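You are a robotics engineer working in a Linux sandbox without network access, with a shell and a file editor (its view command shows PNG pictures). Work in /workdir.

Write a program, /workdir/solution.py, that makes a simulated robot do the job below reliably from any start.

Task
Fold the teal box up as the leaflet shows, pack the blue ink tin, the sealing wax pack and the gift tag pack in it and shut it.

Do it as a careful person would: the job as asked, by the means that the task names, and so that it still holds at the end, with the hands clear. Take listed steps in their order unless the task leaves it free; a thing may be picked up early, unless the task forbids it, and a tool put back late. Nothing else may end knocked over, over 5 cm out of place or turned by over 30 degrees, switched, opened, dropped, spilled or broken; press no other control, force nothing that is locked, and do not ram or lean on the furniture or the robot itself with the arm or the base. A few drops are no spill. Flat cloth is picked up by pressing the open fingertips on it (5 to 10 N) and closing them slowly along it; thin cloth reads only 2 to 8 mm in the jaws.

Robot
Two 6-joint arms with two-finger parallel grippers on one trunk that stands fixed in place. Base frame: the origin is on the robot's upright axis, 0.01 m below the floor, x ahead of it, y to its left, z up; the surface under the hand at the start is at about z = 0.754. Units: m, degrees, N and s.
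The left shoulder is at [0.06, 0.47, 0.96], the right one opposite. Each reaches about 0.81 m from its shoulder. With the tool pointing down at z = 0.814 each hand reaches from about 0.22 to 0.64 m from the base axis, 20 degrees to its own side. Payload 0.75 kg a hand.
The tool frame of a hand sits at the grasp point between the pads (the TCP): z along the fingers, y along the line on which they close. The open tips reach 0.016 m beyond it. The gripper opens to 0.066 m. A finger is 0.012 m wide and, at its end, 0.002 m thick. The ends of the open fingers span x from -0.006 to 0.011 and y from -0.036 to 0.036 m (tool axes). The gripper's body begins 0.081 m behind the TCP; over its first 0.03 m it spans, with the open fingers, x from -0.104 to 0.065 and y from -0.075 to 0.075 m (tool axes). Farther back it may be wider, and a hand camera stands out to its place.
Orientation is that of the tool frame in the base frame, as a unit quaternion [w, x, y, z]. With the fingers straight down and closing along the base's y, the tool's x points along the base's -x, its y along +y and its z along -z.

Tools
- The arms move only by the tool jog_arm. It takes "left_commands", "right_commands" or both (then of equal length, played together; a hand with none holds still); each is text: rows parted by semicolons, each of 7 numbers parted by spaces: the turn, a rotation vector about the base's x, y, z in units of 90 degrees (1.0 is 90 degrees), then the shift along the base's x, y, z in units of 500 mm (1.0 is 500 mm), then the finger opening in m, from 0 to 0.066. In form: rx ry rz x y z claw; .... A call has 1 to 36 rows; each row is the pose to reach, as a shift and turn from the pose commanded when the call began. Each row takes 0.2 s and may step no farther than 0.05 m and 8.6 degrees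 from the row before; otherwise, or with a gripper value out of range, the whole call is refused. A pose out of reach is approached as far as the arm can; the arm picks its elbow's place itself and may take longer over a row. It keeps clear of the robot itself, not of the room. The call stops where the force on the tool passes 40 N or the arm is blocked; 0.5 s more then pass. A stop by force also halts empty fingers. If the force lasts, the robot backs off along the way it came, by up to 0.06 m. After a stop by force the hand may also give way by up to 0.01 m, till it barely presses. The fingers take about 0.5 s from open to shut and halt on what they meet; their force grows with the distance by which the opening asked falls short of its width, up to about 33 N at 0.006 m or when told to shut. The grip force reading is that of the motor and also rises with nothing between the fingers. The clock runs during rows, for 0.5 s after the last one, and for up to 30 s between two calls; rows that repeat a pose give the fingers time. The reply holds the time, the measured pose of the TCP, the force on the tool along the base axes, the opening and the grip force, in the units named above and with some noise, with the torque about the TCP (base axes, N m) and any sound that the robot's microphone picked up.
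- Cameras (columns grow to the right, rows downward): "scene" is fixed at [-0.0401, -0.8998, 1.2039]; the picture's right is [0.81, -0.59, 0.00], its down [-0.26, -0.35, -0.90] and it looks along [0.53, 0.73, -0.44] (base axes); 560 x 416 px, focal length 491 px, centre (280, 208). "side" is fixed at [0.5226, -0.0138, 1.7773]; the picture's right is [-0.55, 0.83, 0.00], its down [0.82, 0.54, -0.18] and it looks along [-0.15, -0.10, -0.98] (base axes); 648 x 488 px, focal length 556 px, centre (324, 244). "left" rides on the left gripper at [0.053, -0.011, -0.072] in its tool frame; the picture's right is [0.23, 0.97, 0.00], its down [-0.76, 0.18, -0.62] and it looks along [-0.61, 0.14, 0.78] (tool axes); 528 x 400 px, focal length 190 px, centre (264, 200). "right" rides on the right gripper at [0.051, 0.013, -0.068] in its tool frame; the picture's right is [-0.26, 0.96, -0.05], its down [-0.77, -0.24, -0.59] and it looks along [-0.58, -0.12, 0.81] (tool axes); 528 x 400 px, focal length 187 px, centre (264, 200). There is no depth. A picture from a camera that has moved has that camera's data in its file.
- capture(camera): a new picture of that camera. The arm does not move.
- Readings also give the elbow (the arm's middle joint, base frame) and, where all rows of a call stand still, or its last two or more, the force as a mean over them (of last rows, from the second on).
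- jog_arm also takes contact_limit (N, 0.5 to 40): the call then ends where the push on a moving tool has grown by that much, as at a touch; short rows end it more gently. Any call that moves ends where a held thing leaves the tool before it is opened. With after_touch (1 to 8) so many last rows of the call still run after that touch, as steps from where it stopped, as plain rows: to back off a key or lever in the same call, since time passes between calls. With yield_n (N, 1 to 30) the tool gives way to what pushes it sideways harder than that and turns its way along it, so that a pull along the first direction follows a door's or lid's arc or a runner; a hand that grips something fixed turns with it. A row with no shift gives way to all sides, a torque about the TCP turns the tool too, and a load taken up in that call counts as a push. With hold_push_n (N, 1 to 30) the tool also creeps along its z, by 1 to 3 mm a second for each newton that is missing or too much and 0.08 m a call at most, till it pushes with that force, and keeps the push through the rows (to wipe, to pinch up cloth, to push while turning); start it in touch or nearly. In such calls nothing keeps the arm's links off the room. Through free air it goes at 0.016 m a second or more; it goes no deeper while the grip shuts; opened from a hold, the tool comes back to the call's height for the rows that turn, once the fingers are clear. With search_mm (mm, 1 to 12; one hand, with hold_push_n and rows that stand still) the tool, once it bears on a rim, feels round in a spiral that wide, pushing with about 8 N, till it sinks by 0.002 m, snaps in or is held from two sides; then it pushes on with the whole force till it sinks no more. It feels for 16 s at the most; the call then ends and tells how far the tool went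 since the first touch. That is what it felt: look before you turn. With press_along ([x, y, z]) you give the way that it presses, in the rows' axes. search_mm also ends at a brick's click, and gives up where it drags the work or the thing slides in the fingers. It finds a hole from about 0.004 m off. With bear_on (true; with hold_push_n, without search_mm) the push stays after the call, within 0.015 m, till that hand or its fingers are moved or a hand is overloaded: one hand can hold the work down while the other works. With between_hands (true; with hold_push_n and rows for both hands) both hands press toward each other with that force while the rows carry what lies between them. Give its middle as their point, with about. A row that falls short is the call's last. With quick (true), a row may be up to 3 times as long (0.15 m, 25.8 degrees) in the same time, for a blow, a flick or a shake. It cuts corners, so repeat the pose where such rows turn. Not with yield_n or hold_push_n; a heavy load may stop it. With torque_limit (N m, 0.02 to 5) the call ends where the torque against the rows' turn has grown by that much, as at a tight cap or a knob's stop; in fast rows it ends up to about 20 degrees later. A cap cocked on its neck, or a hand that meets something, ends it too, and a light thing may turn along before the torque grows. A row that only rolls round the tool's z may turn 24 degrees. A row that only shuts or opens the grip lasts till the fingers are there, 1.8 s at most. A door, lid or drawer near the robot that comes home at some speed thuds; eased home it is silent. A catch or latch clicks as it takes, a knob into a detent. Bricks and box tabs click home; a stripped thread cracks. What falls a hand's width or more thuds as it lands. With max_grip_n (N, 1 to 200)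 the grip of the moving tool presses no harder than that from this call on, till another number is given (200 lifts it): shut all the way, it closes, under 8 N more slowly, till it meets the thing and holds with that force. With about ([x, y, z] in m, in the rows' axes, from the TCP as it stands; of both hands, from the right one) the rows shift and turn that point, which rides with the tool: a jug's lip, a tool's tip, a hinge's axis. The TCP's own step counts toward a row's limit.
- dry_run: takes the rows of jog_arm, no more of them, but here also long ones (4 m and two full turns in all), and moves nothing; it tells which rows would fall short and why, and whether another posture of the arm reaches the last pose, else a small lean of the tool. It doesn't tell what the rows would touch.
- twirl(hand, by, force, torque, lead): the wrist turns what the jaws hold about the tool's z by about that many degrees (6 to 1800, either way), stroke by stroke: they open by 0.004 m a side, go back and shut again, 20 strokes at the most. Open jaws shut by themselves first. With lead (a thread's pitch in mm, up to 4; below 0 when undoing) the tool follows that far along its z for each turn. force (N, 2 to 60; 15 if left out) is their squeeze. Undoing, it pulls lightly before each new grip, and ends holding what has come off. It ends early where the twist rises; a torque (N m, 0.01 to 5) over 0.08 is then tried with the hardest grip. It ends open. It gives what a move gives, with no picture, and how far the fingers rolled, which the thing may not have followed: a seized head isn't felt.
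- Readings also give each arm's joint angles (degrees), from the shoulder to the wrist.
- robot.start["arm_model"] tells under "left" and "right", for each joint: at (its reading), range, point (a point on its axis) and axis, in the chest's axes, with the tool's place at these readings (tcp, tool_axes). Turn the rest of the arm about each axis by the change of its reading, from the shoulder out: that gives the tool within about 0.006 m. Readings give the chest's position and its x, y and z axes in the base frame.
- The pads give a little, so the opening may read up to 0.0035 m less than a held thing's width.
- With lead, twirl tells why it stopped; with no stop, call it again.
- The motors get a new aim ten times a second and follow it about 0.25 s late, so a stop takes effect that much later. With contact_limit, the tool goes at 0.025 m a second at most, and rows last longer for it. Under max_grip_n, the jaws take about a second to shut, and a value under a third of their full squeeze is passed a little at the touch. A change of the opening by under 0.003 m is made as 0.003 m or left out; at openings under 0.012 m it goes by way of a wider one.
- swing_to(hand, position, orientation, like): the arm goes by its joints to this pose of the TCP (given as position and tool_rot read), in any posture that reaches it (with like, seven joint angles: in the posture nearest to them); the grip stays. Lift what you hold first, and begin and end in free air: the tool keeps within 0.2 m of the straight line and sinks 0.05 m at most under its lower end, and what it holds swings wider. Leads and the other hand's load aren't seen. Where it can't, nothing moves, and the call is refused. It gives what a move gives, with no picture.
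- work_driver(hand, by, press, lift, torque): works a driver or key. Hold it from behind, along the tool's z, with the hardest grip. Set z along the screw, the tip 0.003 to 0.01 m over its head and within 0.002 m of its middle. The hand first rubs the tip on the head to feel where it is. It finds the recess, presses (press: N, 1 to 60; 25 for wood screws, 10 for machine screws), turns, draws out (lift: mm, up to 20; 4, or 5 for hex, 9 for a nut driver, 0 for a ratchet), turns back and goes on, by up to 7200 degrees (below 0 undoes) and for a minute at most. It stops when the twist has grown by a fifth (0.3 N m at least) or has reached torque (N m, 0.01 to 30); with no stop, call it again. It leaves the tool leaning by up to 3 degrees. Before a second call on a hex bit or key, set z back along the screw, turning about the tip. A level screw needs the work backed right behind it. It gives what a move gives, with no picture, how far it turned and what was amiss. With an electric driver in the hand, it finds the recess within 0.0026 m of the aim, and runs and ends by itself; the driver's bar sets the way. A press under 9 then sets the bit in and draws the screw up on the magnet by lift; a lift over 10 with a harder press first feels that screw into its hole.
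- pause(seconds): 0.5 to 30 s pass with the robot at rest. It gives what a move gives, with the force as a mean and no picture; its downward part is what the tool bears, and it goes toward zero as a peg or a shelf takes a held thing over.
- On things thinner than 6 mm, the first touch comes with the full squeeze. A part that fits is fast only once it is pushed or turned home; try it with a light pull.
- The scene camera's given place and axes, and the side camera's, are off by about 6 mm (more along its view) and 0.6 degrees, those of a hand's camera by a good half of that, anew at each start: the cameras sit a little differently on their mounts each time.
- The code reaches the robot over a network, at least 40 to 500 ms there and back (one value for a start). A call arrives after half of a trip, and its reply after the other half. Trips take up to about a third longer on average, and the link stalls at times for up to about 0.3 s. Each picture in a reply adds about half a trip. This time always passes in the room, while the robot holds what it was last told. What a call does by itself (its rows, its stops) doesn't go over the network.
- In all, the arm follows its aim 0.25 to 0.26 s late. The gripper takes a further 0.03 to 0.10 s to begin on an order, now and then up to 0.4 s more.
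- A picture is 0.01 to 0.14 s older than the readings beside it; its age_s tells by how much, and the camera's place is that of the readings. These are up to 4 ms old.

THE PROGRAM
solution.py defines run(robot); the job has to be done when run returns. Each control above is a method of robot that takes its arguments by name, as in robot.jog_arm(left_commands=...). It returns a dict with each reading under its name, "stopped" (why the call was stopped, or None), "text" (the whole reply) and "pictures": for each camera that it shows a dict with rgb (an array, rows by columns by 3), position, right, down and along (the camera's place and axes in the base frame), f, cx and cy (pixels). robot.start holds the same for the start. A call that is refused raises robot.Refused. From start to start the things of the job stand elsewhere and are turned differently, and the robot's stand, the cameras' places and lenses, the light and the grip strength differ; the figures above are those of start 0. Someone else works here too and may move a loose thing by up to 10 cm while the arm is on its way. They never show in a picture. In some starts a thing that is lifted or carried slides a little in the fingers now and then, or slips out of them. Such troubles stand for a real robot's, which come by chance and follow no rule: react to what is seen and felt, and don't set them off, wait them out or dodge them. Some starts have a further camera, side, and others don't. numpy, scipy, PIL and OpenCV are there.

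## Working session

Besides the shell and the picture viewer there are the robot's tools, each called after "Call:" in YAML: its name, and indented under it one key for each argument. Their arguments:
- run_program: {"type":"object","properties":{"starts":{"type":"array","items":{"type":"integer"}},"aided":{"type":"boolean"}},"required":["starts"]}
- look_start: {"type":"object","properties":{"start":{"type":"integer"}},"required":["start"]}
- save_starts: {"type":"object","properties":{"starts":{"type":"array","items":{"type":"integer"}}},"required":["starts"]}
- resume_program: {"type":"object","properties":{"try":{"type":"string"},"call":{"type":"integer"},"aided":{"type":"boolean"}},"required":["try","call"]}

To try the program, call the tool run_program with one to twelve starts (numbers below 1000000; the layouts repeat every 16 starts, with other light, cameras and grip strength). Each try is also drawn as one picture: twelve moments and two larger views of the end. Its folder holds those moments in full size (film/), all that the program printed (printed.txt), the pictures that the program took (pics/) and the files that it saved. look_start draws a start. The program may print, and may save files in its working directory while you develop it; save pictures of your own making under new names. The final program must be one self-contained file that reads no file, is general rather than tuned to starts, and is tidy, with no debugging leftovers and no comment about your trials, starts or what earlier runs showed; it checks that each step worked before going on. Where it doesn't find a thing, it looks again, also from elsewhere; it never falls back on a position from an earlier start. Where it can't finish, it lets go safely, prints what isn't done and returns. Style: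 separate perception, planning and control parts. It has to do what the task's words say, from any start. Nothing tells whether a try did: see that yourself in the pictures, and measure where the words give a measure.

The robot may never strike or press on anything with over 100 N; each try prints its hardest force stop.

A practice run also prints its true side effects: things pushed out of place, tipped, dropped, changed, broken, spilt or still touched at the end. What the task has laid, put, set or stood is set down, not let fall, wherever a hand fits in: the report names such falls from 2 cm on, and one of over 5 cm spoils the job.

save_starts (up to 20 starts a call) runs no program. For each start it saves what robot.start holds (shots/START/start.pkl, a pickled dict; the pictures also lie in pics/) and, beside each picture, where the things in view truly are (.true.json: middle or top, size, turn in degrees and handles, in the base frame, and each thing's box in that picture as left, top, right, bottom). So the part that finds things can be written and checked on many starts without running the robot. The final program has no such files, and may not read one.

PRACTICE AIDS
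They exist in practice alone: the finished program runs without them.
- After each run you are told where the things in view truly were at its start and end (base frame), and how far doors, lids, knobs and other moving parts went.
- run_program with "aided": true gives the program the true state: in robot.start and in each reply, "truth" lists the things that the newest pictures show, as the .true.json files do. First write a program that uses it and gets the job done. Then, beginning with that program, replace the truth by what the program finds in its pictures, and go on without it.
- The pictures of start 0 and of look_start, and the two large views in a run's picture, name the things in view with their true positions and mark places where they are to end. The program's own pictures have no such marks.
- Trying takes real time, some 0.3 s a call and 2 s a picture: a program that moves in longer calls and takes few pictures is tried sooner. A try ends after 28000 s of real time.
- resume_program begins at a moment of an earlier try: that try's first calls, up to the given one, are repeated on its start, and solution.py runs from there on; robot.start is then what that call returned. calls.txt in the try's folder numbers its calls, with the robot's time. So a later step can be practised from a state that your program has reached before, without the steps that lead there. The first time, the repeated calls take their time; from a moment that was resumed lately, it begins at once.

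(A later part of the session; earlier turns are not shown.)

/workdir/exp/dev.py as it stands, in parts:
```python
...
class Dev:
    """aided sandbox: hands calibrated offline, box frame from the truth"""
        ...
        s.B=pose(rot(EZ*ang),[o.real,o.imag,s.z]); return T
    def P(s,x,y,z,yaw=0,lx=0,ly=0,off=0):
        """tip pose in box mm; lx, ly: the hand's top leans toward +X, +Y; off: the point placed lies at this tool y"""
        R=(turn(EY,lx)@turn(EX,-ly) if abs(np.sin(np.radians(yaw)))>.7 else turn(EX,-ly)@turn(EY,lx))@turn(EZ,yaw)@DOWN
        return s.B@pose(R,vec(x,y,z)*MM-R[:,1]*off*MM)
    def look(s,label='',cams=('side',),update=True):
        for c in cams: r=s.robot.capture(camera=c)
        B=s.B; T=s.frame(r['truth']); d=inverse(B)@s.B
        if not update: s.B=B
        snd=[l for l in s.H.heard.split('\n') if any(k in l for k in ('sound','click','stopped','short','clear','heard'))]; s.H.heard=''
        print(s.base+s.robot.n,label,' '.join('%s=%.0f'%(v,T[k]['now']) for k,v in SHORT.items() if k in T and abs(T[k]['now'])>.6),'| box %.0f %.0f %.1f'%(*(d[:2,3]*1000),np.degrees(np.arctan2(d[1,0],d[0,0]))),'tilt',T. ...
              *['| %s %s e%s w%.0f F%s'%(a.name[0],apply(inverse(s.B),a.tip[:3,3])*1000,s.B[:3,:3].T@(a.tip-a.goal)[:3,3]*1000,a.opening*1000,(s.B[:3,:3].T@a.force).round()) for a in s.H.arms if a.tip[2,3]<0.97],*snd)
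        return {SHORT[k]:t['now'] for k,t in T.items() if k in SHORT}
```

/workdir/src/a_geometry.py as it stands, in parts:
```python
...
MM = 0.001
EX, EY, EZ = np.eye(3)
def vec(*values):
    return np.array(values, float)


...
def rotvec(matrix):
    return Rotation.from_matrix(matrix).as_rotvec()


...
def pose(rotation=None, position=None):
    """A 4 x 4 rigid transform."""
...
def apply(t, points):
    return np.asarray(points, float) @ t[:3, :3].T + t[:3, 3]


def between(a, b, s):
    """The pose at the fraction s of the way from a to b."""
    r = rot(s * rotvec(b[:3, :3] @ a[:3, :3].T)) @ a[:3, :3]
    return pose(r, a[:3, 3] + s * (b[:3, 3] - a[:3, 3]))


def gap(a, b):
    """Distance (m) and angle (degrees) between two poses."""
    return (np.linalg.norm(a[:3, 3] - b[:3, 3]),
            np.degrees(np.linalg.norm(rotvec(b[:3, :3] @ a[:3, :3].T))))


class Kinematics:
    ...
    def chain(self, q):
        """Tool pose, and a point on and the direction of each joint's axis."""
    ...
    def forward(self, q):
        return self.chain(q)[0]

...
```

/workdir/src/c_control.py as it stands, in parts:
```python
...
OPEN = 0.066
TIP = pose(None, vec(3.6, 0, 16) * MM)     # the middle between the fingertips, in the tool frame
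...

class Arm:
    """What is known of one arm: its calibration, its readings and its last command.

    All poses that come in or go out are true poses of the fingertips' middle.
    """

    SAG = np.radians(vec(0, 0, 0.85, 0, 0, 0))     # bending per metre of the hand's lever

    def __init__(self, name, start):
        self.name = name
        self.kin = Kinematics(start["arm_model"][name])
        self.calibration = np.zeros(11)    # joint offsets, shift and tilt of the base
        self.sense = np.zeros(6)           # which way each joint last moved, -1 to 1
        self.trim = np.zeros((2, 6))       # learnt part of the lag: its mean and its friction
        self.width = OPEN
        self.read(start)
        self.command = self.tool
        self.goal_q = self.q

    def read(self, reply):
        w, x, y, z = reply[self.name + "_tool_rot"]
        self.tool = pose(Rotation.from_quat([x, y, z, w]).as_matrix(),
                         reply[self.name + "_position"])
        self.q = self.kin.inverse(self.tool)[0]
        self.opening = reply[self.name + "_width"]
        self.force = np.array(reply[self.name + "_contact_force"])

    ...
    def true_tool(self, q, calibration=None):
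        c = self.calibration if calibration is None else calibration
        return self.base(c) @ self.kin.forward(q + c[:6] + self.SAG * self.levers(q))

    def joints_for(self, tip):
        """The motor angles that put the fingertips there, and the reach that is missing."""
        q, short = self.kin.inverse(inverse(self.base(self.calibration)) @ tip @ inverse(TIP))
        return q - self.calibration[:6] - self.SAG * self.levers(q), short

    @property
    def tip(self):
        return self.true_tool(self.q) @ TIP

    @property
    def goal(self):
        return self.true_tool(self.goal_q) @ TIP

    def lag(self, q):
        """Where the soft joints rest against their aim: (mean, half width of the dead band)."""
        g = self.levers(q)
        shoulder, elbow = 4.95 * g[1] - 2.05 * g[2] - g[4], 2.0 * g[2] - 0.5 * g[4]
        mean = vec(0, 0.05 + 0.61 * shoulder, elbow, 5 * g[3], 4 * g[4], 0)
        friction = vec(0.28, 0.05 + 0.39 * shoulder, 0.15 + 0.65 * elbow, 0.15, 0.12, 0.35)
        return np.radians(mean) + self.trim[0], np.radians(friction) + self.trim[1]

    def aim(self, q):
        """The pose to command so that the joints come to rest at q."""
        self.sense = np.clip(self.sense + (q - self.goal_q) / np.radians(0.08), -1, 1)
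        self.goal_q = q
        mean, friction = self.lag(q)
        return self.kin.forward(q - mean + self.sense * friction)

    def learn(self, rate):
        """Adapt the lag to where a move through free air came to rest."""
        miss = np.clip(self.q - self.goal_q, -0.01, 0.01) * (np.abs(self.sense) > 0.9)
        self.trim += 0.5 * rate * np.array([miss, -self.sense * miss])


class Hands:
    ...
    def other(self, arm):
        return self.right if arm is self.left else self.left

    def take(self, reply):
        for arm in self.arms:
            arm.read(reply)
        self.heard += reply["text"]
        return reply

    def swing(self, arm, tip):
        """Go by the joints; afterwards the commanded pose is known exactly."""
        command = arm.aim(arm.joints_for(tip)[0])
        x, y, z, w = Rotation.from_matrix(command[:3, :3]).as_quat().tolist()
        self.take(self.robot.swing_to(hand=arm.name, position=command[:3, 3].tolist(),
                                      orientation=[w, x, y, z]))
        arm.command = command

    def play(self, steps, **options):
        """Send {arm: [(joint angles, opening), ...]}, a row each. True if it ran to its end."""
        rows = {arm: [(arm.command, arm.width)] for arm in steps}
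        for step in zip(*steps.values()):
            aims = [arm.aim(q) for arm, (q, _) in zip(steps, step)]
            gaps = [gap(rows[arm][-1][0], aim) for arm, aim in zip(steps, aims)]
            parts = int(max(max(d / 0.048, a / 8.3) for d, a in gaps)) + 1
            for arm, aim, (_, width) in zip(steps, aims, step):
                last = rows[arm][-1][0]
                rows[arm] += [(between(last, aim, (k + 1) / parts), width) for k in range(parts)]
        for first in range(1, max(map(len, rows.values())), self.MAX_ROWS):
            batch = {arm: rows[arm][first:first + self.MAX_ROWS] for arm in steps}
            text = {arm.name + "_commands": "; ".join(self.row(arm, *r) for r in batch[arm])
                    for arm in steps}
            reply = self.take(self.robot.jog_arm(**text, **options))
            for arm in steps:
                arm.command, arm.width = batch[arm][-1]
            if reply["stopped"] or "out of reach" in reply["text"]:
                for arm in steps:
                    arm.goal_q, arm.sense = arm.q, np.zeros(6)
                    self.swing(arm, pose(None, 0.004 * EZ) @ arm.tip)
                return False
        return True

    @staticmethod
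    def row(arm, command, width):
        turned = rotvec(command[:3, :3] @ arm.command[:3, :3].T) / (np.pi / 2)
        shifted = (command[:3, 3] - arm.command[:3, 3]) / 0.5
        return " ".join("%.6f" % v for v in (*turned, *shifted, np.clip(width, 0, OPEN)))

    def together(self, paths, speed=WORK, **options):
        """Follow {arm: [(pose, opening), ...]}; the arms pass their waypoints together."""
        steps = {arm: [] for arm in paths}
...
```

```bash
cd /workdir; python3 - <<'E'
s=open('/workdir/src/c_control.py').read()
a=s.index('    def aim(self, q):'); b=s.index('    def learn(')
s=s[:a]+'''    def loaded_joints(self, mark):
        """The motor angles for a waypoint, with the joints wound up to give its push."""
        q = self.joints_for(mark.tip)[0]
        tool, points, axes = self.kin.chain(q)
        torque = (np.cross(apply(tool, TIP[:3, 3]) - points, mark.push) * axes).sum(1)
        return q + torque / self.STIFFNESS

    def aim(self, mark):
        """The pose to command so that the fingertips come to rest at the waypoint."""
        q = self.loaded_joints(mark)
        self.sense = np.clip(self.sense + (q - self.goal_q) / np.radians(0.08), -1, 1)
        self.goal, self.goal_q = mark, q
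        mean, friction = self.lag(q)
        return self.kin.forward(q - mean + self.sense * friction)

'''+s[b:]
s=s.replace('''    @property
    def goal(self):
        return self.true_tool(self.goal_q) @ TIP

''','')
s=s.replace('''        self.width = OPEN
        self.read(start)
        self.command = self.tool
        self.goal_q = self.q
''','''        self.read(start)
        self.command = self.tool
        self.goal, self.goal_q = Mark(self.tip, OPEN), self.q
''')
s=s.replace('''of the hand's lever
''','''of the hand's lever
    STIFFNESS = vec(175, 245, 250, 60, 100, 20)    # N m per radian
''')
s=s.replace('''class Arm:
''','''class Mark:
    """A waypoint: pose of the fingertips, opening, and the force that they are to exert."""

    def __init__(self, tip, width, push=(0, 0, 0)):
        self.tip, self.width, self.push = tip, width, np.asarray(push, float)

    def toward(self, other, s):
        return Mark(between(self.tip, other.tip, s), self.width + s * (other.width - self.width),
                    self.push + s * (other.push - self.push))


class Arm:
''')
s=s[:s.index('    def swing(')]+'''    def swing(self, arm, tip):
        """Go by the joints; afterwards the commanded pose is known exactly."""
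        command = arm.aim(Mark(tip, arm.goal.width))
        x, y, z, w = Rotation.from_matrix(command[:3, :3]).as_quat().tolist()
        self.take(self.robot.swing_to(hand=arm.name, position=command[:3, 3].tolist(),
                                      orientation=[w, x, y, z]))
        arm.command = command

    def play(self, steps, **options):
        """Send {arm: [waypoint, ...]}, about a row each. True if it ran to its end."""
        rows = {arm: [(arm.command, None)] for arm in steps}
        for step in zip(*steps.values()):
            aims = [arm.aim(mark) for arm, mark in zip(steps, step)]
            gaps = [gap(rows[arm][-1][0], aim) for arm, aim in zip(steps, aims)]
            parts = int(max(max(d / 0.048, a / 8.3) for d, a in gaps)) + 1
            for arm, aim, mark in zip(steps, aims, step):
                last = rows[arm][-1][0]
                rows[arm] += [(between(last, aim, (k + 1) / parts), mark.width)
                              for k in range(parts)]
        for first in range(1, max(map(len, rows.values())), self.MAX_ROWS):
            batch = {arm: rows[arm][first:first + self.MAX_ROWS] for arm in steps}
            text = {arm.name + "_commands": "; ".join(self.row(arm, *r) for r in batch[arm])
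                    for arm in steps}
            reply = self.take(self.robot.jog_arm(**text, **options))
            for arm in steps:
                arm.command = batch[arm][-1][0]
            if reply["stopped"] or "out of reach" in reply["text"]:
                for arm in steps:
                    arm.goal_q, arm.sense = arm.q, np.zeros(6)
                    self.swing(arm, pose(None, 0.004 * EZ) @ arm.tip)
                return False
        return True

    @staticmethod
    def row(arm, command, width):
        turned = rotvec(command[:3, :3] @ arm.command[:3, :3].T) / (np.pi / 2)
        shifted = (command[:3, 3] - arm.command[:3, 3]) / 0.5
        return " ".join("%.6f" % v for v in (*turned, *shifted, np.clip(width, 0, OPEN)))

    def together(self, paths, speed=WORK, **options):
        """Follow {arm: [waypoint, ...]}; the arms pass their waypoints together."""
        steps = {arm: [] for arm in paths}
        last = [arm.goal for arm in paths]
        for marks in zip(*paths.values()):
            count = max(self.row_count(a, b, speed) for a, b in zip(last, marks))
            for arm, a, b in zip(paths, last, marks):
                steps[arm] += [a.toward(b, (k + 1) / count) for k in range(count)]
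            last = marks
        return self.play(steps, **options)

    @staticmethod
    def row_count(a, b, speed):
        distance, angle = gap(a.tip, b.tip)
        distance = max(distance, abs(a.width - b.width) / 1.5,
                       np.linalg.norm(a.push - b.push) * MM)
        return int(max(distance / speed[0], angle / speed[1])) + 1

    def move(self, arm, *path, speed=WORK, **options):
        return self.together({arm: path}, speed, **options)
'''
open('/workdir/src/c_control.py','w').write(s)
s=open('/workdir/exp/dev.py').read()
s=s.replace("def P(s,x,y,z,yaw=0,lx=0,ly=0,off=0):","def P(s,x,y,z,yaw=0,lx=0,ly=0,w=0,f=0,F=(0,0,0)):").replace("return s.B@pose(R,vec(x,y,z)*MM-R[:,1]*off*MM)","return Mark(s.B@pose(R,vec(x,y,z)*MM-R[:,1]*f*w/2*MM),w*MM,s.B[:3,:3]@np.array(F,float))").replace("a.tip-a.goal)","a.tip-a.goal.tip)")
open('/workdir/exp/dev.py','w').write(s)
E
cat > exp/e5.py <<'E'
def run(robot):
    d=Dev(robot); H=d.H; R=d.R; L=d.L; P=d.P
    cs=lambda a:(np.cos(np.radians(a)),np.sin(np.radians(a)))
    def Q(x,z,F=(0,0,0),lx=10): return P(x,0,z,90,lx,-20,66,-1,F)
    def arc(a,r,f,t=0,lx=10):
        c,s=cs(a); return Q(94+r*c,1.5+r*s,(-f*c-t*s,0,-f*s+t*c),lx)
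    H.move(R,Q(153,25),speed=H.FAST)
    H.move(L,P(-10,55,25,-90,-10,25,40),speed=H.FAST)
    H.together({R:[Q(153,2),Q(153,2,(0,0,-2))],L:[P(-10,55,5,-90,0,25,40),P(-10,55,5,-90,0,25,40,F=(0,0,-14))]})
    d.mark('down')
    H.move(R,Q(146.5,2,(0,0,-2)),Q(146.5,2,(-7,0,-1)),speed=H.SLOW); d.look('edge',('right','side'),False)
    H.move(R,arc(0,52.5,7,1.5),arc(10,52.5,7,2),arc(20,52.5,7,2),arc(30,52.5,7,2),arc(40,52.5,7,2),speed=H.SLOW); d.look('arc',('right','scene','side'),False)
    H.move(R,Q(153,25)); d.look('release',('right','side'),False)
    d.mark('lifted')
E
./mk e5
```

```text
(no output)
```

Call:
run_program:
  starts: [1]
  aided: true

```text
start 1: the program crashed; ended at 13 s after 6 calls; force stops 0; side effects: order box is still touched; picture: runs/011_start1/film.png
truly, at the start (base frame, m): teal box middle [0.333, -0.059, 0.753], turned -173.0 degrees; blue ink tin middle [0.344, 0.212, 0.765], turned 32.0 degrees; teal box inside top [0.333, -0.061, 0.755], turned -173.0 degrees; sealing wax pack middle [0.328, 0.29, 0.766], turned -6.0 degrees; gift tag pack middle [0.337, 0.364, 0.764], turned 171.0 degrees; teal box front wall middle [0.32, 0.048, 0.753], turned to -0.0 degrees (shut 90.0, open 0.0); teal box wall top middle [0.317, 0.078, 0.753], turned to -0.0 degrees (shut 90.0, open 0.0); teal box left front ear middle [0.44, 0.062, 0.753], turned to -0.0 degrees (shut 90.0, open 0.0); teal box inner wall middle [0.313, 0.107, 0.753], turned to -0.0 degrees (shut 90.0, open 0.0); teal box left side middle [0.453, -0.045, 0.753], turned to 0.0 degrees (shut 90.0, open 0.0); teal box right front ear middle [0.201, 0.033, 0.753], turned to -0.0 degrees (shut 90.0, open 0.0); teal box right side middle [0.213,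 -0.073, 0.753], turned to 0.0 degrees (shut 90.0, open 0.0); teal box back wall middle [0.346, -0.167, 0.753], turned to -0.0 degrees (shut 90.0, open 0.0); teal box left back ear middle [0.465, -0.152, 0.753], turned to 0.0 degrees (shut 90.0, open 0.0); teal box right back ear middle [0.226, -0.18, 0.753], turned to 0.0 degrees (shut 90.0, open 0.0); picking tray middle [0.342, 0.292, 0.758], turned -7.0 degrees
truly, at the end (base frame, m): teal box middle [0.333, -0.059, 0.753], turned -173.0 degrees; blue ink tin middle [0.344, 0.212, 0.765], turned 32.0 degrees; teal box inside top [0.333, -0.061, 0.755], turned -173.0 degrees; sealing wax pack middle [0.328, 0.29, 0.766], turned -6.0 degrees; gift tag pack middle [0.337, 0.364, 0.764], turned 171.0 degrees; teal box left side middle [0.453, -0.045, 0.753], turned to 0.0 degrees (shut 90.0, open 0.0); teal box front wall middle [0.32, 0.048, 0.753], turned to 0.0 degrees (shut 90.0, open 0.0); teal box wall top middle [0.317, 0.078, 0.753], turned to 0.0 degrees (shut 90.0, open 0.0); teal box inner wall middle [0.313, 0.107, 0.753], turned to 0.0 degrees (shut 90.0, open 0.0); teal box left back ear middle [0.465, -0.152, 0.753], turned to -0.0 degrees (shut 90.0, open 0.0); teal box left front ear middle [0.44, 0.062, 0.753], turned to 0.0 degrees (shut 90.0, open 0.0); teal box right front ear middle [0.201, 0.033, 0.753], turned to 0.0 degrees (shut 90.0, open 0.0); teal box right side middle [0.213, -0.073, 0.753], turned to 0.0 degrees (shut 90.0, open 0.0); teal box back wall middle [0.346, -0.167, 0.753], turned to -0.0 degrees (shut 90.0, open 0.0); teal box right back ear middle [0.226, -0.18, 0.753], turned to 0.0 degrees (shut 90.0, open 0.0); box leaflet middle [0.666, -0.045, 0.884], turned -73.0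 degrees
truly, parts that move: teal box front wall turns from 90 (shut) to 0 (open) degrees: -0 at the start, -0 to -0 on the way, 0 at the end; teal box wall top turns from 90 (shut) to 0 (open) degrees: -0 at the start, -0 to -0 on the way, 0 at the end; teal box left front ear turns from 90 (shut) to 0 (open) degrees: -0 at the start, -0 to -0 on the way, 0 at the end; teal box inner wall turns from 90 (shut) to 0 (open) degrees: -0 at the start, -0 to -0 on the way, 0 at the end; teal box left side turns from 90 (shut) to 0 (open) degrees: 0 at the start, 0 to 0 on the way, 0 at the end; teal box right front ear turns from 90 (shut) to 0 (open) degrees: -0 at the start, -0 to -0 on the way, 0 at the end; teal box right side turns from 90 (shut) to 0 (open) degrees: 0 at the start, 0 to 0 on the way, 0 at the end; teal box back wall turns from 90 (shut) to 0 (open) degrees: -0 at the start, -0 to -0 on the way, -0 at the end
Traceback (most recent call last):
  File "solution.py", line 373, in run
    d.mark('down')
    ~~~~~~^^^^^^^^
  File "solution.py", line 344, in mark
    pickle.dump(st,open(f'state_{s.key(r)}.pkl','wb')); print('MARK',name,'call',st['n'],'t',r['t'])
    ~~~~~~~~~~~^^^^^^^^^^^^^^^^^^^^^^^^^^^^^^^^^^^^^^^
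_pickle.PicklingError: Can't pickle <class '<run_path>.Mark'>: import of module '<run_path>' failed
```

```bash
cd /workdir && cat src/a_geometry.py && cat src/c_control.py
```

```text
import cv2
import numpy as np
from scipy.optimize import least_squares
from scipy.spatial.transform import Rotation

# ======================================================================================
# Geometry and kinematics
# ======================================================================================

MM = 0.001
EX, EY, EZ = np.eye(3)


def vec(*values):
    return np.array(values, float)


def unit(v):
    return np.asarray(v, float) / np.linalg.norm(v)


def rot(rotvec):
    """Rotation matrix of a rotation vector (radians)."""
    return cv2.Rodrigues(np.asarray(rotvec, float))[0]


def rotvec(matrix):
    return Rotation.from_matrix(matrix).as_rotvec()


def turn(axis, degrees):
    return rot(np.asarray(axis, float) * np.radians(degrees))


def pose(rotation=None, position=None):
    """A 4 x 4 rigid transform."""
    t = np.eye(4)
    if rotation is not None:
        t[:3, :3] = rotation
    if position is not None:
        t[:3, 3] = position
    return t


def inverse(t):
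    return pose(t[:3, :3].T, -t[:3, :3].T @ t[:3, 3])


def apply(t, points):
    return np.asarray(points, float) @ t[:3, :3].T + t[:3, 3]


def between(a, b, s):
    """The pose at the fraction s of the way from a to b."""
    r = rot(s * rotvec(b[:3, :3] @ a[:3, :3].T)) @ a[:3, :3]
    return pose(r, a[:3, 3] + s * (b[:3, 3] - a[:3, 3]))


def gap(a, b):
    """Distance (m) and angle (degrees) between two poses."""
    return (np.linalg.norm(a[:3, 3] - b[:3, 3]),
            np.degrees(np.linalg.norm(rotvec(b[:3, :3] @ a[:3, :3].T))))


class Kinematics:
    """One arm: waist, shoulder, elbow, forearm roll, wrist pitch, wrist roll (radians)."""

    UPPER = vec(0.05955, 0, 0.3)
    FOREARM = 0.3
    HAND = 0.1997
    TOOL_AXES = np.array([[0, 0, 1.0], [0, 1, 0], [-1, 0, 0]])
    JOINTS = [0, 1, 3, 4, 5, 6]

    def __init__(self, model):
        self.shoulder = np.array(model["point"][1]) + vec(0, 0, 0.96)
        mirror = np.sign(model["axis"][0][2])
        self.signs = vec(mirror, 1, 1, mirror, 1, mirror)
        self.low, self.high = np.radians(np.array(model["range"])[self.JOINTS]).T

    def from_reading(self, angles):
        return np.radians(np.array(angles)[self.JOINTS]) * self.signs

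    def chain(self, q):
        """Tool pose, and a point on and the direction of each joint's axis."""
        waist = rot(EZ * q[0])
        elbow = self.shoulder + waist @ rot(EY * q[1]) @ self.UPPER
        fore = waist @ rot(EY * (q[1] + q[2] - np.pi / 2)) @ rot(EX * q[3])
        wrist = elbow + fore[:, 0] * self.FOREARM
        hand = fore @ rot(EY * q[4]) @ rot(EX * q[5])
        tool = pose(hand @ self.TOOL_AXES, wrist + hand[:, 0] * self.HAND)
        points = np.array([self.shoulder, self.shoulder, elbow, wrist, wrist, wrist])
        axes = np.array([EZ, waist[:, 1], waist[:, 1], fore[:, 0], fore[:, 1], hand[:, 0]])
        return tool, points, axes

    def forward(self, q):
        return self.chain(q)[0]

    def inverse(self, tool):
        """Joint angles (elbow up, wrist bent down) and by how much the reach falls short."""
        hand = tool[:3, :3] @ self.TOOL_AXES.T
        w = tool[:3, 3] - hand[:, 0] * self.HAND - self.shoulder
        upper, lean = np.linalg.norm(self.UPPER), np.arctan2(self.UPPER[0], self.UPPER[2])
        far = np.linalg.norm(w)
        d = np.clip(far, 0.05, upper + self.FOREARM - 1e-4)
        bend = np.arccos((d * d - upper ** 2 - self.FOREARM ** 2) / (2 * upper * self.FOREARM))
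        rise = np.arctan2(self.FOREARM * np.sin(bend), upper + self.FOREARM * np.cos(bend))
        q0 = np.arctan2(w[1], w[0])
        q1 = np.arctan2(np.hypot(w[0], w[1]), w[2]) - rise - lean
        q2 = bend + lean
        m = (rot(EZ * q0) @ rot(EY * (q1 + q2 - np.pi / 2))).T @ hand
        q = vec(q0, q1, q2, np.arctan2(m[1, 0], -m[2, 0]), np.arccos(np.clip(m[0, 0], -1, 1)),
                np.arctan2(m[0, 1], m[0, 2]))
        return q, far - d


# ======================================================================================
# Control
# ======================================================================================

OPEN = 0.066
TIP = pose(None, vec(3.6, 0, 16) * MM)     # the middle between the fingertips, in the tool frame


class Unfinished(Exception):
    """A step of the job could not be done."""


class Mark:
    """A waypoint: pose of the fingertips, opening, and the force that they are to exert."""

    def __init__(self, tip, width, push=(0, 0, 0)):
        self.tip, self.width, self.push = tip, width, np.asarray(push, float)

    def toward(self, other, s):
        return Mark(between(self.tip, other.tip, s), self.width + s * (other.width - self.width),
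                    self.push + s * (other.push - self.push))


class Arm:
    """What is known of one arm: its calibration, its readings and its last command.

    All poses that come in or go out are true poses of the fingertips' middle.
    """

    SAG = np.radians(vec(0, 0, 0.85, 0, 0, 0))     # bending per metre of the hand's lever
    STIFFNESS = vec(175, 245, 250, 60, 100, 20)    # N m per radian

    def __init__(self, name, start):
        self.name = name
        self.kin = Kinematics(start["arm_model"][name])
        self.calibration = np.zeros(11)    # joint offsets, shift and tilt of the base
        self.sense = np.zeros(6)           # which way each joint last moved, -1 to 1
        self.trim = np.zeros((2, 6))       # learnt part of the lag: its mean and its friction
        self.read(start)
        self.command = self.tool
        self.goal, self.goal_q = Mark(self.tip, OPEN), self.q

    def read(self, reply):
        w, x, y, z = reply[self.name + "_tool_rot"]
        self.tool = pose(Rotation.from_quat([x, y, z, w]).as_matrix(),
                         reply[self.name + "_position"])
        self.q = self.kin.inverse(self.tool)[0]
        self.opening = reply[self.name + "_width"]
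        self.force = np.array(reply[self.name + "_contact_force"])

    def levers(self, q):
        """The lever of the hand's weight about each joint."""
        tool, points, axes = self.kin.chain(q)
        arm = apply(tool, vec(0, 0, -0.1)) - points
        return axes[:, 1] * arm[:, 0] - axes[:, 0] * arm[:, 1]

    def base(self, calibration):
        r = rot(np.append(calibration[9:11], 0))
        return pose(r, self.kin.shoulder - r @ self.kin.shoulder + calibration[6:9])

    def true_tool(self, q, calibration=None):
        c = self.calibration if calibration is None else calibration
        return self.base(c) @ self.kin.forward(q + c[:6] + self.SAG * self.levers(q))

    def joints_for(self, tip):
        """The motor angles that put the fingertips there, and the reach that is missing."""
        q, short = self.kin.inverse(inverse(self.base(self.calibration)) @ tip @ inverse(TIP))
        return q - self.calibration[:6] - self.SAG * self.levers(q), short

    @property
    def tip(self):
        return self.true_tool(self.q) @ TIP

    def lag(self, q):
        """Where the soft joints rest against their aim: (mean, half width of the dead band)."""
        g = self.levers(q)
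        shoulder, elbow = 4.95 * g[1] - 2.05 * g[2] - g[4], 2.0 * g[2] - 0.5 * g[4]
        mean = vec(0, 0.05 + 0.61 * shoulder, elbow, 5 * g[3], 4 * g[4], 0)
        friction = vec(0.28, 0.05 + 0.39 * shoulder, 0.15 + 0.65 * elbow, 0.15, 0.12, 0.35)
        return np.radians(mean) + self.trim[0], np.radians(friction) + self.trim[1]

    def loaded_joints(self, mark):
        """The motor angles for a waypoint, with the joints wound up to give its push."""
        q = self.joints_for(mark.tip)[0]
        tool, points, axes = self.kin.chain(q)
        torque = (np.cross(apply(tool, TIP[:3, 3]) - points, mark.push) * axes).sum(1)
        return q + torque / self.STIFFNESS

    def aim(self, mark):
        """The pose to command so that the fingertips come to rest at the waypoint."""
        q = self.loaded_joints(mark)
        self.sense = np.clip(self.sense + (q - self.goal_q) / np.radians(0.08), -1, 1)
        self.goal, self.goal_q = mark, q
        mean, friction = self.lag(q)
        return self.kin.forward(q - mean + self.sense * friction)

    def learn(self, rate):
        """Adapt the lag to where a move through free air came to rest."""
        miss = np.clip(self.q - self.goal_q, -0.01, 0.01) * (np.abs(self.sense) > 0.9)
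        self.trim += 0.5 * rate * np.array([miss, -self.sense * miss])


class Hands:
    """Moves both arms along paths of fingertip poses."""

    FAST, WORK, SLOW = (0.030, 7.0), (0.008, 4.0), (0.004, 2.5)     # m and degrees per row
    MAX_ROWS = 36

    def __init__(self, robot):
        self.robot = robot
        self.left, self.right = Arm("left", robot.start), Arm("right", robot.start)
        self.arms = (self.left, self.right)
        self.heard = ""

    def other(self, arm):
        return self.right if arm is self.left else self.left

    def take(self, reply):
        for arm in self.arms:
            arm.read(reply)
        self.heard += reply["text"]
        return reply

    def swing(self, arm, tip):
        """Go by the joints; afterwards the commanded pose is known exactly."""
        command = arm.aim(Mark(tip, arm.goal.width))
        x, y, z, w = Rotation.from_matrix(command[:3, :3]).as_quat().tolist()
        self.take(self.robot.swing_to(hand=arm.name, position=command[:3, 3].tolist(),
                                      orientation=[w, x, y, z]))
        arm.command = command

    def play(self, steps, **options):
        """Send {arm: [waypoint, ...]}, about a row each. True if it ran to its end."""
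        rows = {arm: [(arm.command, None)] for arm in steps}
        for step in zip(*steps.values()):
            aims = [arm.aim(mark) for arm, mark in zip(steps, step)]
            gaps = [gap(rows[arm][-1][0], aim) for arm, aim in zip(steps, aims)]
            parts = int(max(max(d / 0.048, a / 8.3) for d, a in gaps)) + 1
            for arm, aim, mark in zip(steps, aims, step):
                last = rows[arm][-1][0]
                rows[arm] += [(between(last, aim, (k + 1) / parts), mark.width)
                              for k in range(parts)]
        for first in range(1, max(map(len, rows.values())), self.MAX_ROWS):
            batch = {arm: rows[arm][first:first + self.MAX_ROWS] for arm in steps}
            text = {arm.name + "_commands": "; ".join(self.row(arm, *r) for r in batch[arm])
                    for arm in steps}
            reply = self.take(self.robot.jog_arm(**text, **options))
            for arm in steps:
                arm.command = batch[arm][-1][0]
            if reply["stopped"] or "out of reach" in reply["text"]:
                for arm in steps:
                    arm.goal_q, arm.sense = arm.q, np.zeros(6)
                    self.swing(arm, pose(None, 0.004 * EZ) @ arm.tip)
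                return False
        return True

    @staticmethod
    def row(arm, command, width):
        turned = rotvec(command[:3, :3] @ arm.command[:3, :3].T) / (np.pi / 2)
        shifted = (command[:3, 3] - arm.command[:3, 3]) / 0.5
        return " ".join("%.6f" % v for v in (*turned, *shifted, np.clip(width, 0, OPEN)))

    def together(self, paths, speed=WORK, **options):
        """Follow {arm: [waypoint, ...]}; the arms pass their waypoints together."""
        steps = {arm: [] for arm in paths}
        last = [arm.goal for arm in paths]
        for marks in zip(*paths.values()):
            count = max(self.row_count(a, b, speed) for a, b in zip(last, marks))
            for arm, a, b in zip(paths, last, marks):
                steps[arm] += [a.toward(b, (k + 1) / count) for k in range(count)]
            last = marks
        return self.play(steps, **options)

    @staticmethod
    def row_count(a, b, speed):
        distance, angle = gap(a.tip, b.tip)
        distance = max(distance, abs(a.width - b.width) / 1.5,
                       np.linalg.norm(a.push - b.push) * MM)
        return int(max(distance / speed[0], angle / speed[1])) + 1

    def move(self, arm, *path, speed=WORK, **options):
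        return self.together({arm: path}, speed, **options)
```

```bash
cd /workdir && cat exp/dev.py && cat exp/e5.py && cat mk last py show.py lib.py && ls runs tmp
```

```text
# ---- development helpers
import pickle, os, time
class Rec:
    def __init__(self, robot):
        self._r=robot; self.start=robot.start; self.Refused=robot.Refused; self.n=0
        self._f=open('log.pkl','wb'); self._dump('start',{},robot.start); self.truth={}; self._tr(robot.start); self.note=None
    def _tr(self,r):
        for t in r.get('truth') or []: self.truth[t['name'].replace('teal box ','')]=t
    def _dump(self,name,kw,r):
        q=dict(r); q['pictures']={k:{a:b for a,b in v.items() if a!='rgb'} for k,v in r.get('pictures',{}).items()}
        pickle.dump((self.n,name,kw,q,self.__dict__.get('note')),self._f); self._f.flush()
    def __getattr__(self,name):
        f=getattr(self._r,name)
        def g(**kw):
            self.n+=1
            r=f(**kw); self._dump(name,kw,r); self._tr(r); self.note=None
            return r
        return g

np.set_printoptions(precision=1,suppress=True,linewidth=200)
DOWN=np.diag([-1.,1,-1])
SHORT={'left side':'LS','right side':'RS','left front ear':'LFE','right front ear':'RFE','left back ear':'LBE','right back ear':'RBE','front wall':'FW','wall top':'WT','inner wall':'IW','back wall':'BW','lid':'LID','left lid wing':'LW','right lid wing':'RW','lid flap':'FL'}
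REF={'teal box':('centre',0,0),'back wall':('pivot',0,-81.6),'front wall':('pivot',0,81.6),'left side':('pivot',94,0),'right side':('pivot',-94,0),'inside':('top',0,-1.8)}
class Dev:
    """aided sandbox: hands calibrated offline, box frame from the truth"""
    def __init__(s,robot,start=1):
        s.robot=robot=Rec(robot); s.H=Hands(robot); s.L,s.R=s.H.arms; s.z={1:0.7518,6:0.7458}[start]
        s.B=None; s.base=0
        t=robot.start.get('t',0)
        if t>0:
            import glob
            key=s.key(robot.start)
            st=pickle.load(open(glob.glob(f'/workdir/runs/*/state_{key}.pkl')[-1],'rb'))
            for a in s.H.arms: a.__dict__.update(st[a.name])
            s.B=st['B']; s.base=st['n']
        else:
            cal=pickle.load(open('/workdir/tmp/calx.pkl','rb'))
            for a in s.H.arms:
                x=cal[start,a.name]; a.calibration=np.r_[x[:6],x[12:17]]; a.SAG=np.r_[0,x[17:21],0]
                s.H.swing(a,a.tip)
            s.frame(robot.start['truth'])
    def key(s,r): return '%.4f_%.4f_%.4f_%.4f'%(r['left_position'][0],r['left_position'][2],r['right_position'][0],r['right_position'][2]) if 0 else '%.1f'%r['t']
    def mark(s,name):
        r=s.H.take(s.robot.pause(seconds=0.5))
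        st={a.name:{k:v for k,v in a.__dict__.items() if k!='kin'} for a in s.H.arms}; st['B']=s.B; st['n']=s.base+s.robot.n
        pickle.dump(st,open(f'state_{s.key(r)}.pkl','wb')); print('MARK',name,'call',st['n'],'t',r['t'])
    def frame(s,truth):
        T={t['name'].replace('teal box ',''):t for t in truth}
        pts=[(complex(*r[1:])/1000,complex(*T[n][r[0]][:2])) for n,r in REF.items() if n in T]
        if len(pts)<2: return T
        a,b=np.array(pts).T
        ang=np.angle(np.sum((b-b.mean())*np.conj(a-a.mean()))+(0.004*np.exp(1j*np.radians(T['teal box']['yaw']+180)) if 'teal box' in T else 0)); o=b.mean()-a.mean()*np.exp(1j*ang)
        s.B=pose(rot(EZ*ang),[o.real,o.imag,s.z]); return T
    def P(s,x,y,z,yaw=0,lx=0,ly=0,w=0,f=0,F=(0,0,0)):
        """tip pose in box mm; lx, ly: the hand's top leans toward +X, +Y; off: the point placed lies at this tool y"""
        R=(turn(EY,lx)@turn(EX,-ly) if abs(np.sin(np.radians(yaw)))>.7 else turn(EX,-ly)@turn(EY,lx))@turn(EZ,yaw)@DOWN
        return Mark(s.B@pose(R,vec(x,y,z)*MM-R[:,1]*f*w/2*MM),w*MM,s.B[:3,:3]@np.array(F,float))
    def look(s,label='',cams=('side',),update=True):
        for c in cams: r=s.robot.capture(camera=c)
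        B=s.B; T=s.frame(r['truth']); d=inverse(B)@s.B
        if not update: s.B=B
        snd=[l for l in s.H.heard.split('\n') if any(k in l for k in ('sound','click','stopped','short','clear','heard'))]; s.H.heard=''
        print(s.base+s.robot.n,label,' '.join('%s=%.0f'%(v,T[k]['now']) for k,v in SHORT.items() if k in T and abs(T[k]['now'])>.6),'| box %.0f %.0f %.1f'%(*(d[:2,3]*1000),np.degrees(np.arctan2(d[1,0],d[0,0]))),'tilt',T.get('teal box',{}).get('tilt'),
              *['| %s %s e%s w%.0f F%s'%(a.name[0],apply(inverse(s.B),a.tip[:3,3])*1000,s.B[:3,:3].T@(a.tip-a.goal.tip)[:3,3]*1000,a.opening*1000,(s.B[:3,:3].T@a.force).round()) for a in s.H.arms if a.tip[2,3]<0.97],*snd)
        return {SHORT[k]:t['now'] for k,t in T.items() if k in SHORT}
def run(robot):
    d=Dev(robot); H=d.H; R=d.R; L=d.L; P=d.P
    cs=lambda a:(np.cos(np.radians(a)),np.sin(np.radians(a)))
    def Q(x,z,F=(0,0,0),lx=10): return P(x,0,z,90,lx,-20,66,-1,F)
    def arc(a,r,f,t=0,lx=10):
        c,s=cs(a); return Q(94+r*c,1.5+r*s,(-f*c-t*s,0,-f*s+t*c),lx)
    H.move(R,Q(153,25),speed=H.FAST)
    H.move(L,P(-10,55,25,-90,-10,25,40),speed=H.FAST)
    H.together({R:[Q(153,2),Q(153,2,(0,0,-2))],L:[P(-10,55,5,-90,0,25,40),P(-10,55,5,-90,0,25,40,F=(0,0,-14))]})
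    d.mark('down')
    H.move(R,Q(146.5,2,(0,0,-2)),Q(146.5,2,(-7,0,-1)),speed=H.SLOW); d.look('edge',('right','side'),False)
    H.move(R,arc(0,52.5,7,1.5),arc(10,52.5,7,2),arc(20,52.5,7,2),arc(30,52.5,7,2),arc(40,52.5,7,2),speed=H.SLOW); d.look('arc',('right','scene','side'),False)
    H.move(R,Q(153,25)); d.look('release',('right','side'),False)
    d.mark('lifted')
#!/bin/bash
cd /workdir; cat src/*.py exp/dev.py exp/$1.py > solution.py; python3 -m py_compile solution.py
#!/bin/bash
cd /workdir; d=$(ls -dt runs/*/ | head -1); echo $d; cut -c1-260 $d/printed.txt
#!/bin/bash
PYTHONPATH=/workdir:$PYTHONPATH exec python3 "$@"
"""show.py RUN|last cols cams [first last]: pictures of a run, fixed cameras cropped round the box"""
from lib import *
import os
run=sys.argv[1]
if run=='last': run=max(glob.glob('/workdir/runs/*/log.pkl'),key=os.path.getmtime).split('/')[-2]
cols=int(sys.argv[2]); cams=sys.argv[3].split(','); 
L=load(run); c=trueframe(int(run.split('start')[1].split('_')[0])%16)[0][:3,3]+[0,float(os.environ.get('DY',0)),0.04]; ims=[]
W=int(os.environ.get('W',400)); Hh=int(W*.76); span=float(os.environ.get('SPAN',0.19))
for n,name,kw,r,note in L:
    for t in r.get('truth') or []:
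        if t['name']=='teal box': c=np.array(t['centre'])+[0,float(os.environ.get('DY',0)),0.04]
    if name=='capture' and kw['camera'] in cams:
        p=getpic(r); im=p['rgb']
        if kw['camera'] in ('scene','side'):
            d=c-p['position']; z=d@p['along']; u=p['cx']+p['f']*(d@p['right'])/z; v=p['cy']+p['f']*(d@p['down'])/z; s=W/(2*span*p['f']/z)
            a=0 if kw['camera']=='scene' else np.degrees(np.arctan2(p['right'][0],-p['right'][1]))
            M=cv2.getRotationMatrix2D((u,v),a,s); M[:,2]+=[W/2-u,Hh/2-v]
            im=cv2.warpAffine(im,M,(W,Hh),flags=cv2.INTER_CUBIC)
        else: im=cv2.resize(im,(W,Hh),interpolation=cv2.INTER_AREA)
        im=(255*(im/255.)**0.75).astype('u1'); cv2.putText(im,str(n),(3,14),0,0.5,(255,255,0),1); ims.append(im)
if len(sys.argv)>4: ims=eval('ims['+sys.argv[4]+']') if ':' in sys.argv[4] else [ims[int(i)] for i in sys.argv[4].split(',')]
while len(ims)%cols: ims.append(ims[0]*0)
Image.fromarray(np.vstack([np.hstack(ims[i:i+cols]) for i in range(0,len(ims),cols)])).save('/workdir/tmp/m.png')
import pickle,glob,sys,json
from PIL import Image
for f in sorted(glob.glob('/workdir/src/*.py')): exec(compile(open(f).read(),f,'exec'))
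np.set_printoptions(precision=2,suppress=True,linewidth=200)
def load(run):
    out=[]
    with open(f'/workdir/runs/{run}/log.pkl','rb') as f:
        while True:
            try: out.append(pickle.load(f))
            except Exception: break
    files=sorted([f for f in glob.glob(f'/workdir/runs/{run}/pics/*.png')],key=lambda f:int(f.split('/')[-1].split('_')[0]))
    caps=[o for o in out if o[1]=='capture']
    for o,f in zip(caps,files[len(files)-len(caps):]):
        for p in o[3]['pictures'].values(): p['file']=f
    return out
def meas(r,h):
    q=r[h+'_tool_rot']; return pose(Rotation.from_quat(q[1:]+q[:1]).as_matrix(), r[h+'_position'])
def getpic(r):
    p=dict(list(r['pictures'].values())[0]); p['rgb']=np.array(Image.open(p['file']).convert('RGB')); return p
def trueframe(i):
    T={}
    for f in glob.glob(f'/workdir/shots/{i}/pics/*.true.json'):
        for t in json.load(open(f))['things']: T[t['name'].replace('teal box ','')]=t
    ref={'back wall':((0,-108.3),(0,-81.6)),'front wall':((0,108.1),(0,81.6)),'inner wall':((0,167.5),(0,141.3)),'left side':((120.5,0),(94,0)),'right side':((-120.5,0),(-94,0)),'wall top':((0,138),(0,134.5)),
    'left back ear':((120.5,-107.5),(121.3,-78.3)),'right back ear':((-120.5,-107.5),(-121.3,-78.3)),'left front ear':((120.5,107.5),(121.3,78.3)),'right front ear':((-120.5,107.5),(-121.3,78.3))}
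    A=[];B=[]
    for n,(c,p) in ref.items():
        if n in T: A+=[c,p];B+=[T[n]['centre'],T[n]['pivot']]
    A=np.array(A)/1000;B=np.array(B);a=A[:,0]+1j*A[:,1];b=B[:,0]+1j*B[:,1]
    ang=np.angle(np.sum((b-b.mean())*np.conj(a-a.mean()))); o=b.mean()-a.mean()*np.exp(1j*ang)
    z=(sum(T['teal box']['foot_top_z'])+T['teal box']['centre'][2])/3-0.0015
    return pose(rot(EZ*ang),[o.real,o.imag,z]),T
runs:
002_start1
003_start1
003_start6
004_start13
006_start1
007_start1
008_start1
009_start1
010_start1
011_start1

tmp:
all_left.png
all_right.png
all_scene.png
all_side.png
ba.py
ba2.py
cal.pkl
calx.pkl
fing.py
fit_1_left.png
fit_1_right.png
fit_6_left.png
fit_6_right.png
flat.py
fr.py
g.py
geo.py
kp.py
kp2.py
leaf.png
m.png
mounts.pkl
o2.py
ortho.png
ortho.py
```

```bash
cd /workdir && python3 - <<'E'
s=open('exp/dev.py').read()
s=s.replace("for a in s.H.arms: a.__dict__.update(st[a.name])","for a in s.H.arms: a.__dict__.update(st[a.name]); a.goal=Mark(*a.goal)")
s=s.replace("{k:v for k,v in a.__dict__.items() if k!='kin'}","{k:((v.tip,v.width,v.push) if k=='goal' else v) for k,v in a.__dict__.items() if k!='kin'}")
open('exp/dev.py','w').write(s)
E
./mk e5
```

```text
(no output)
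```

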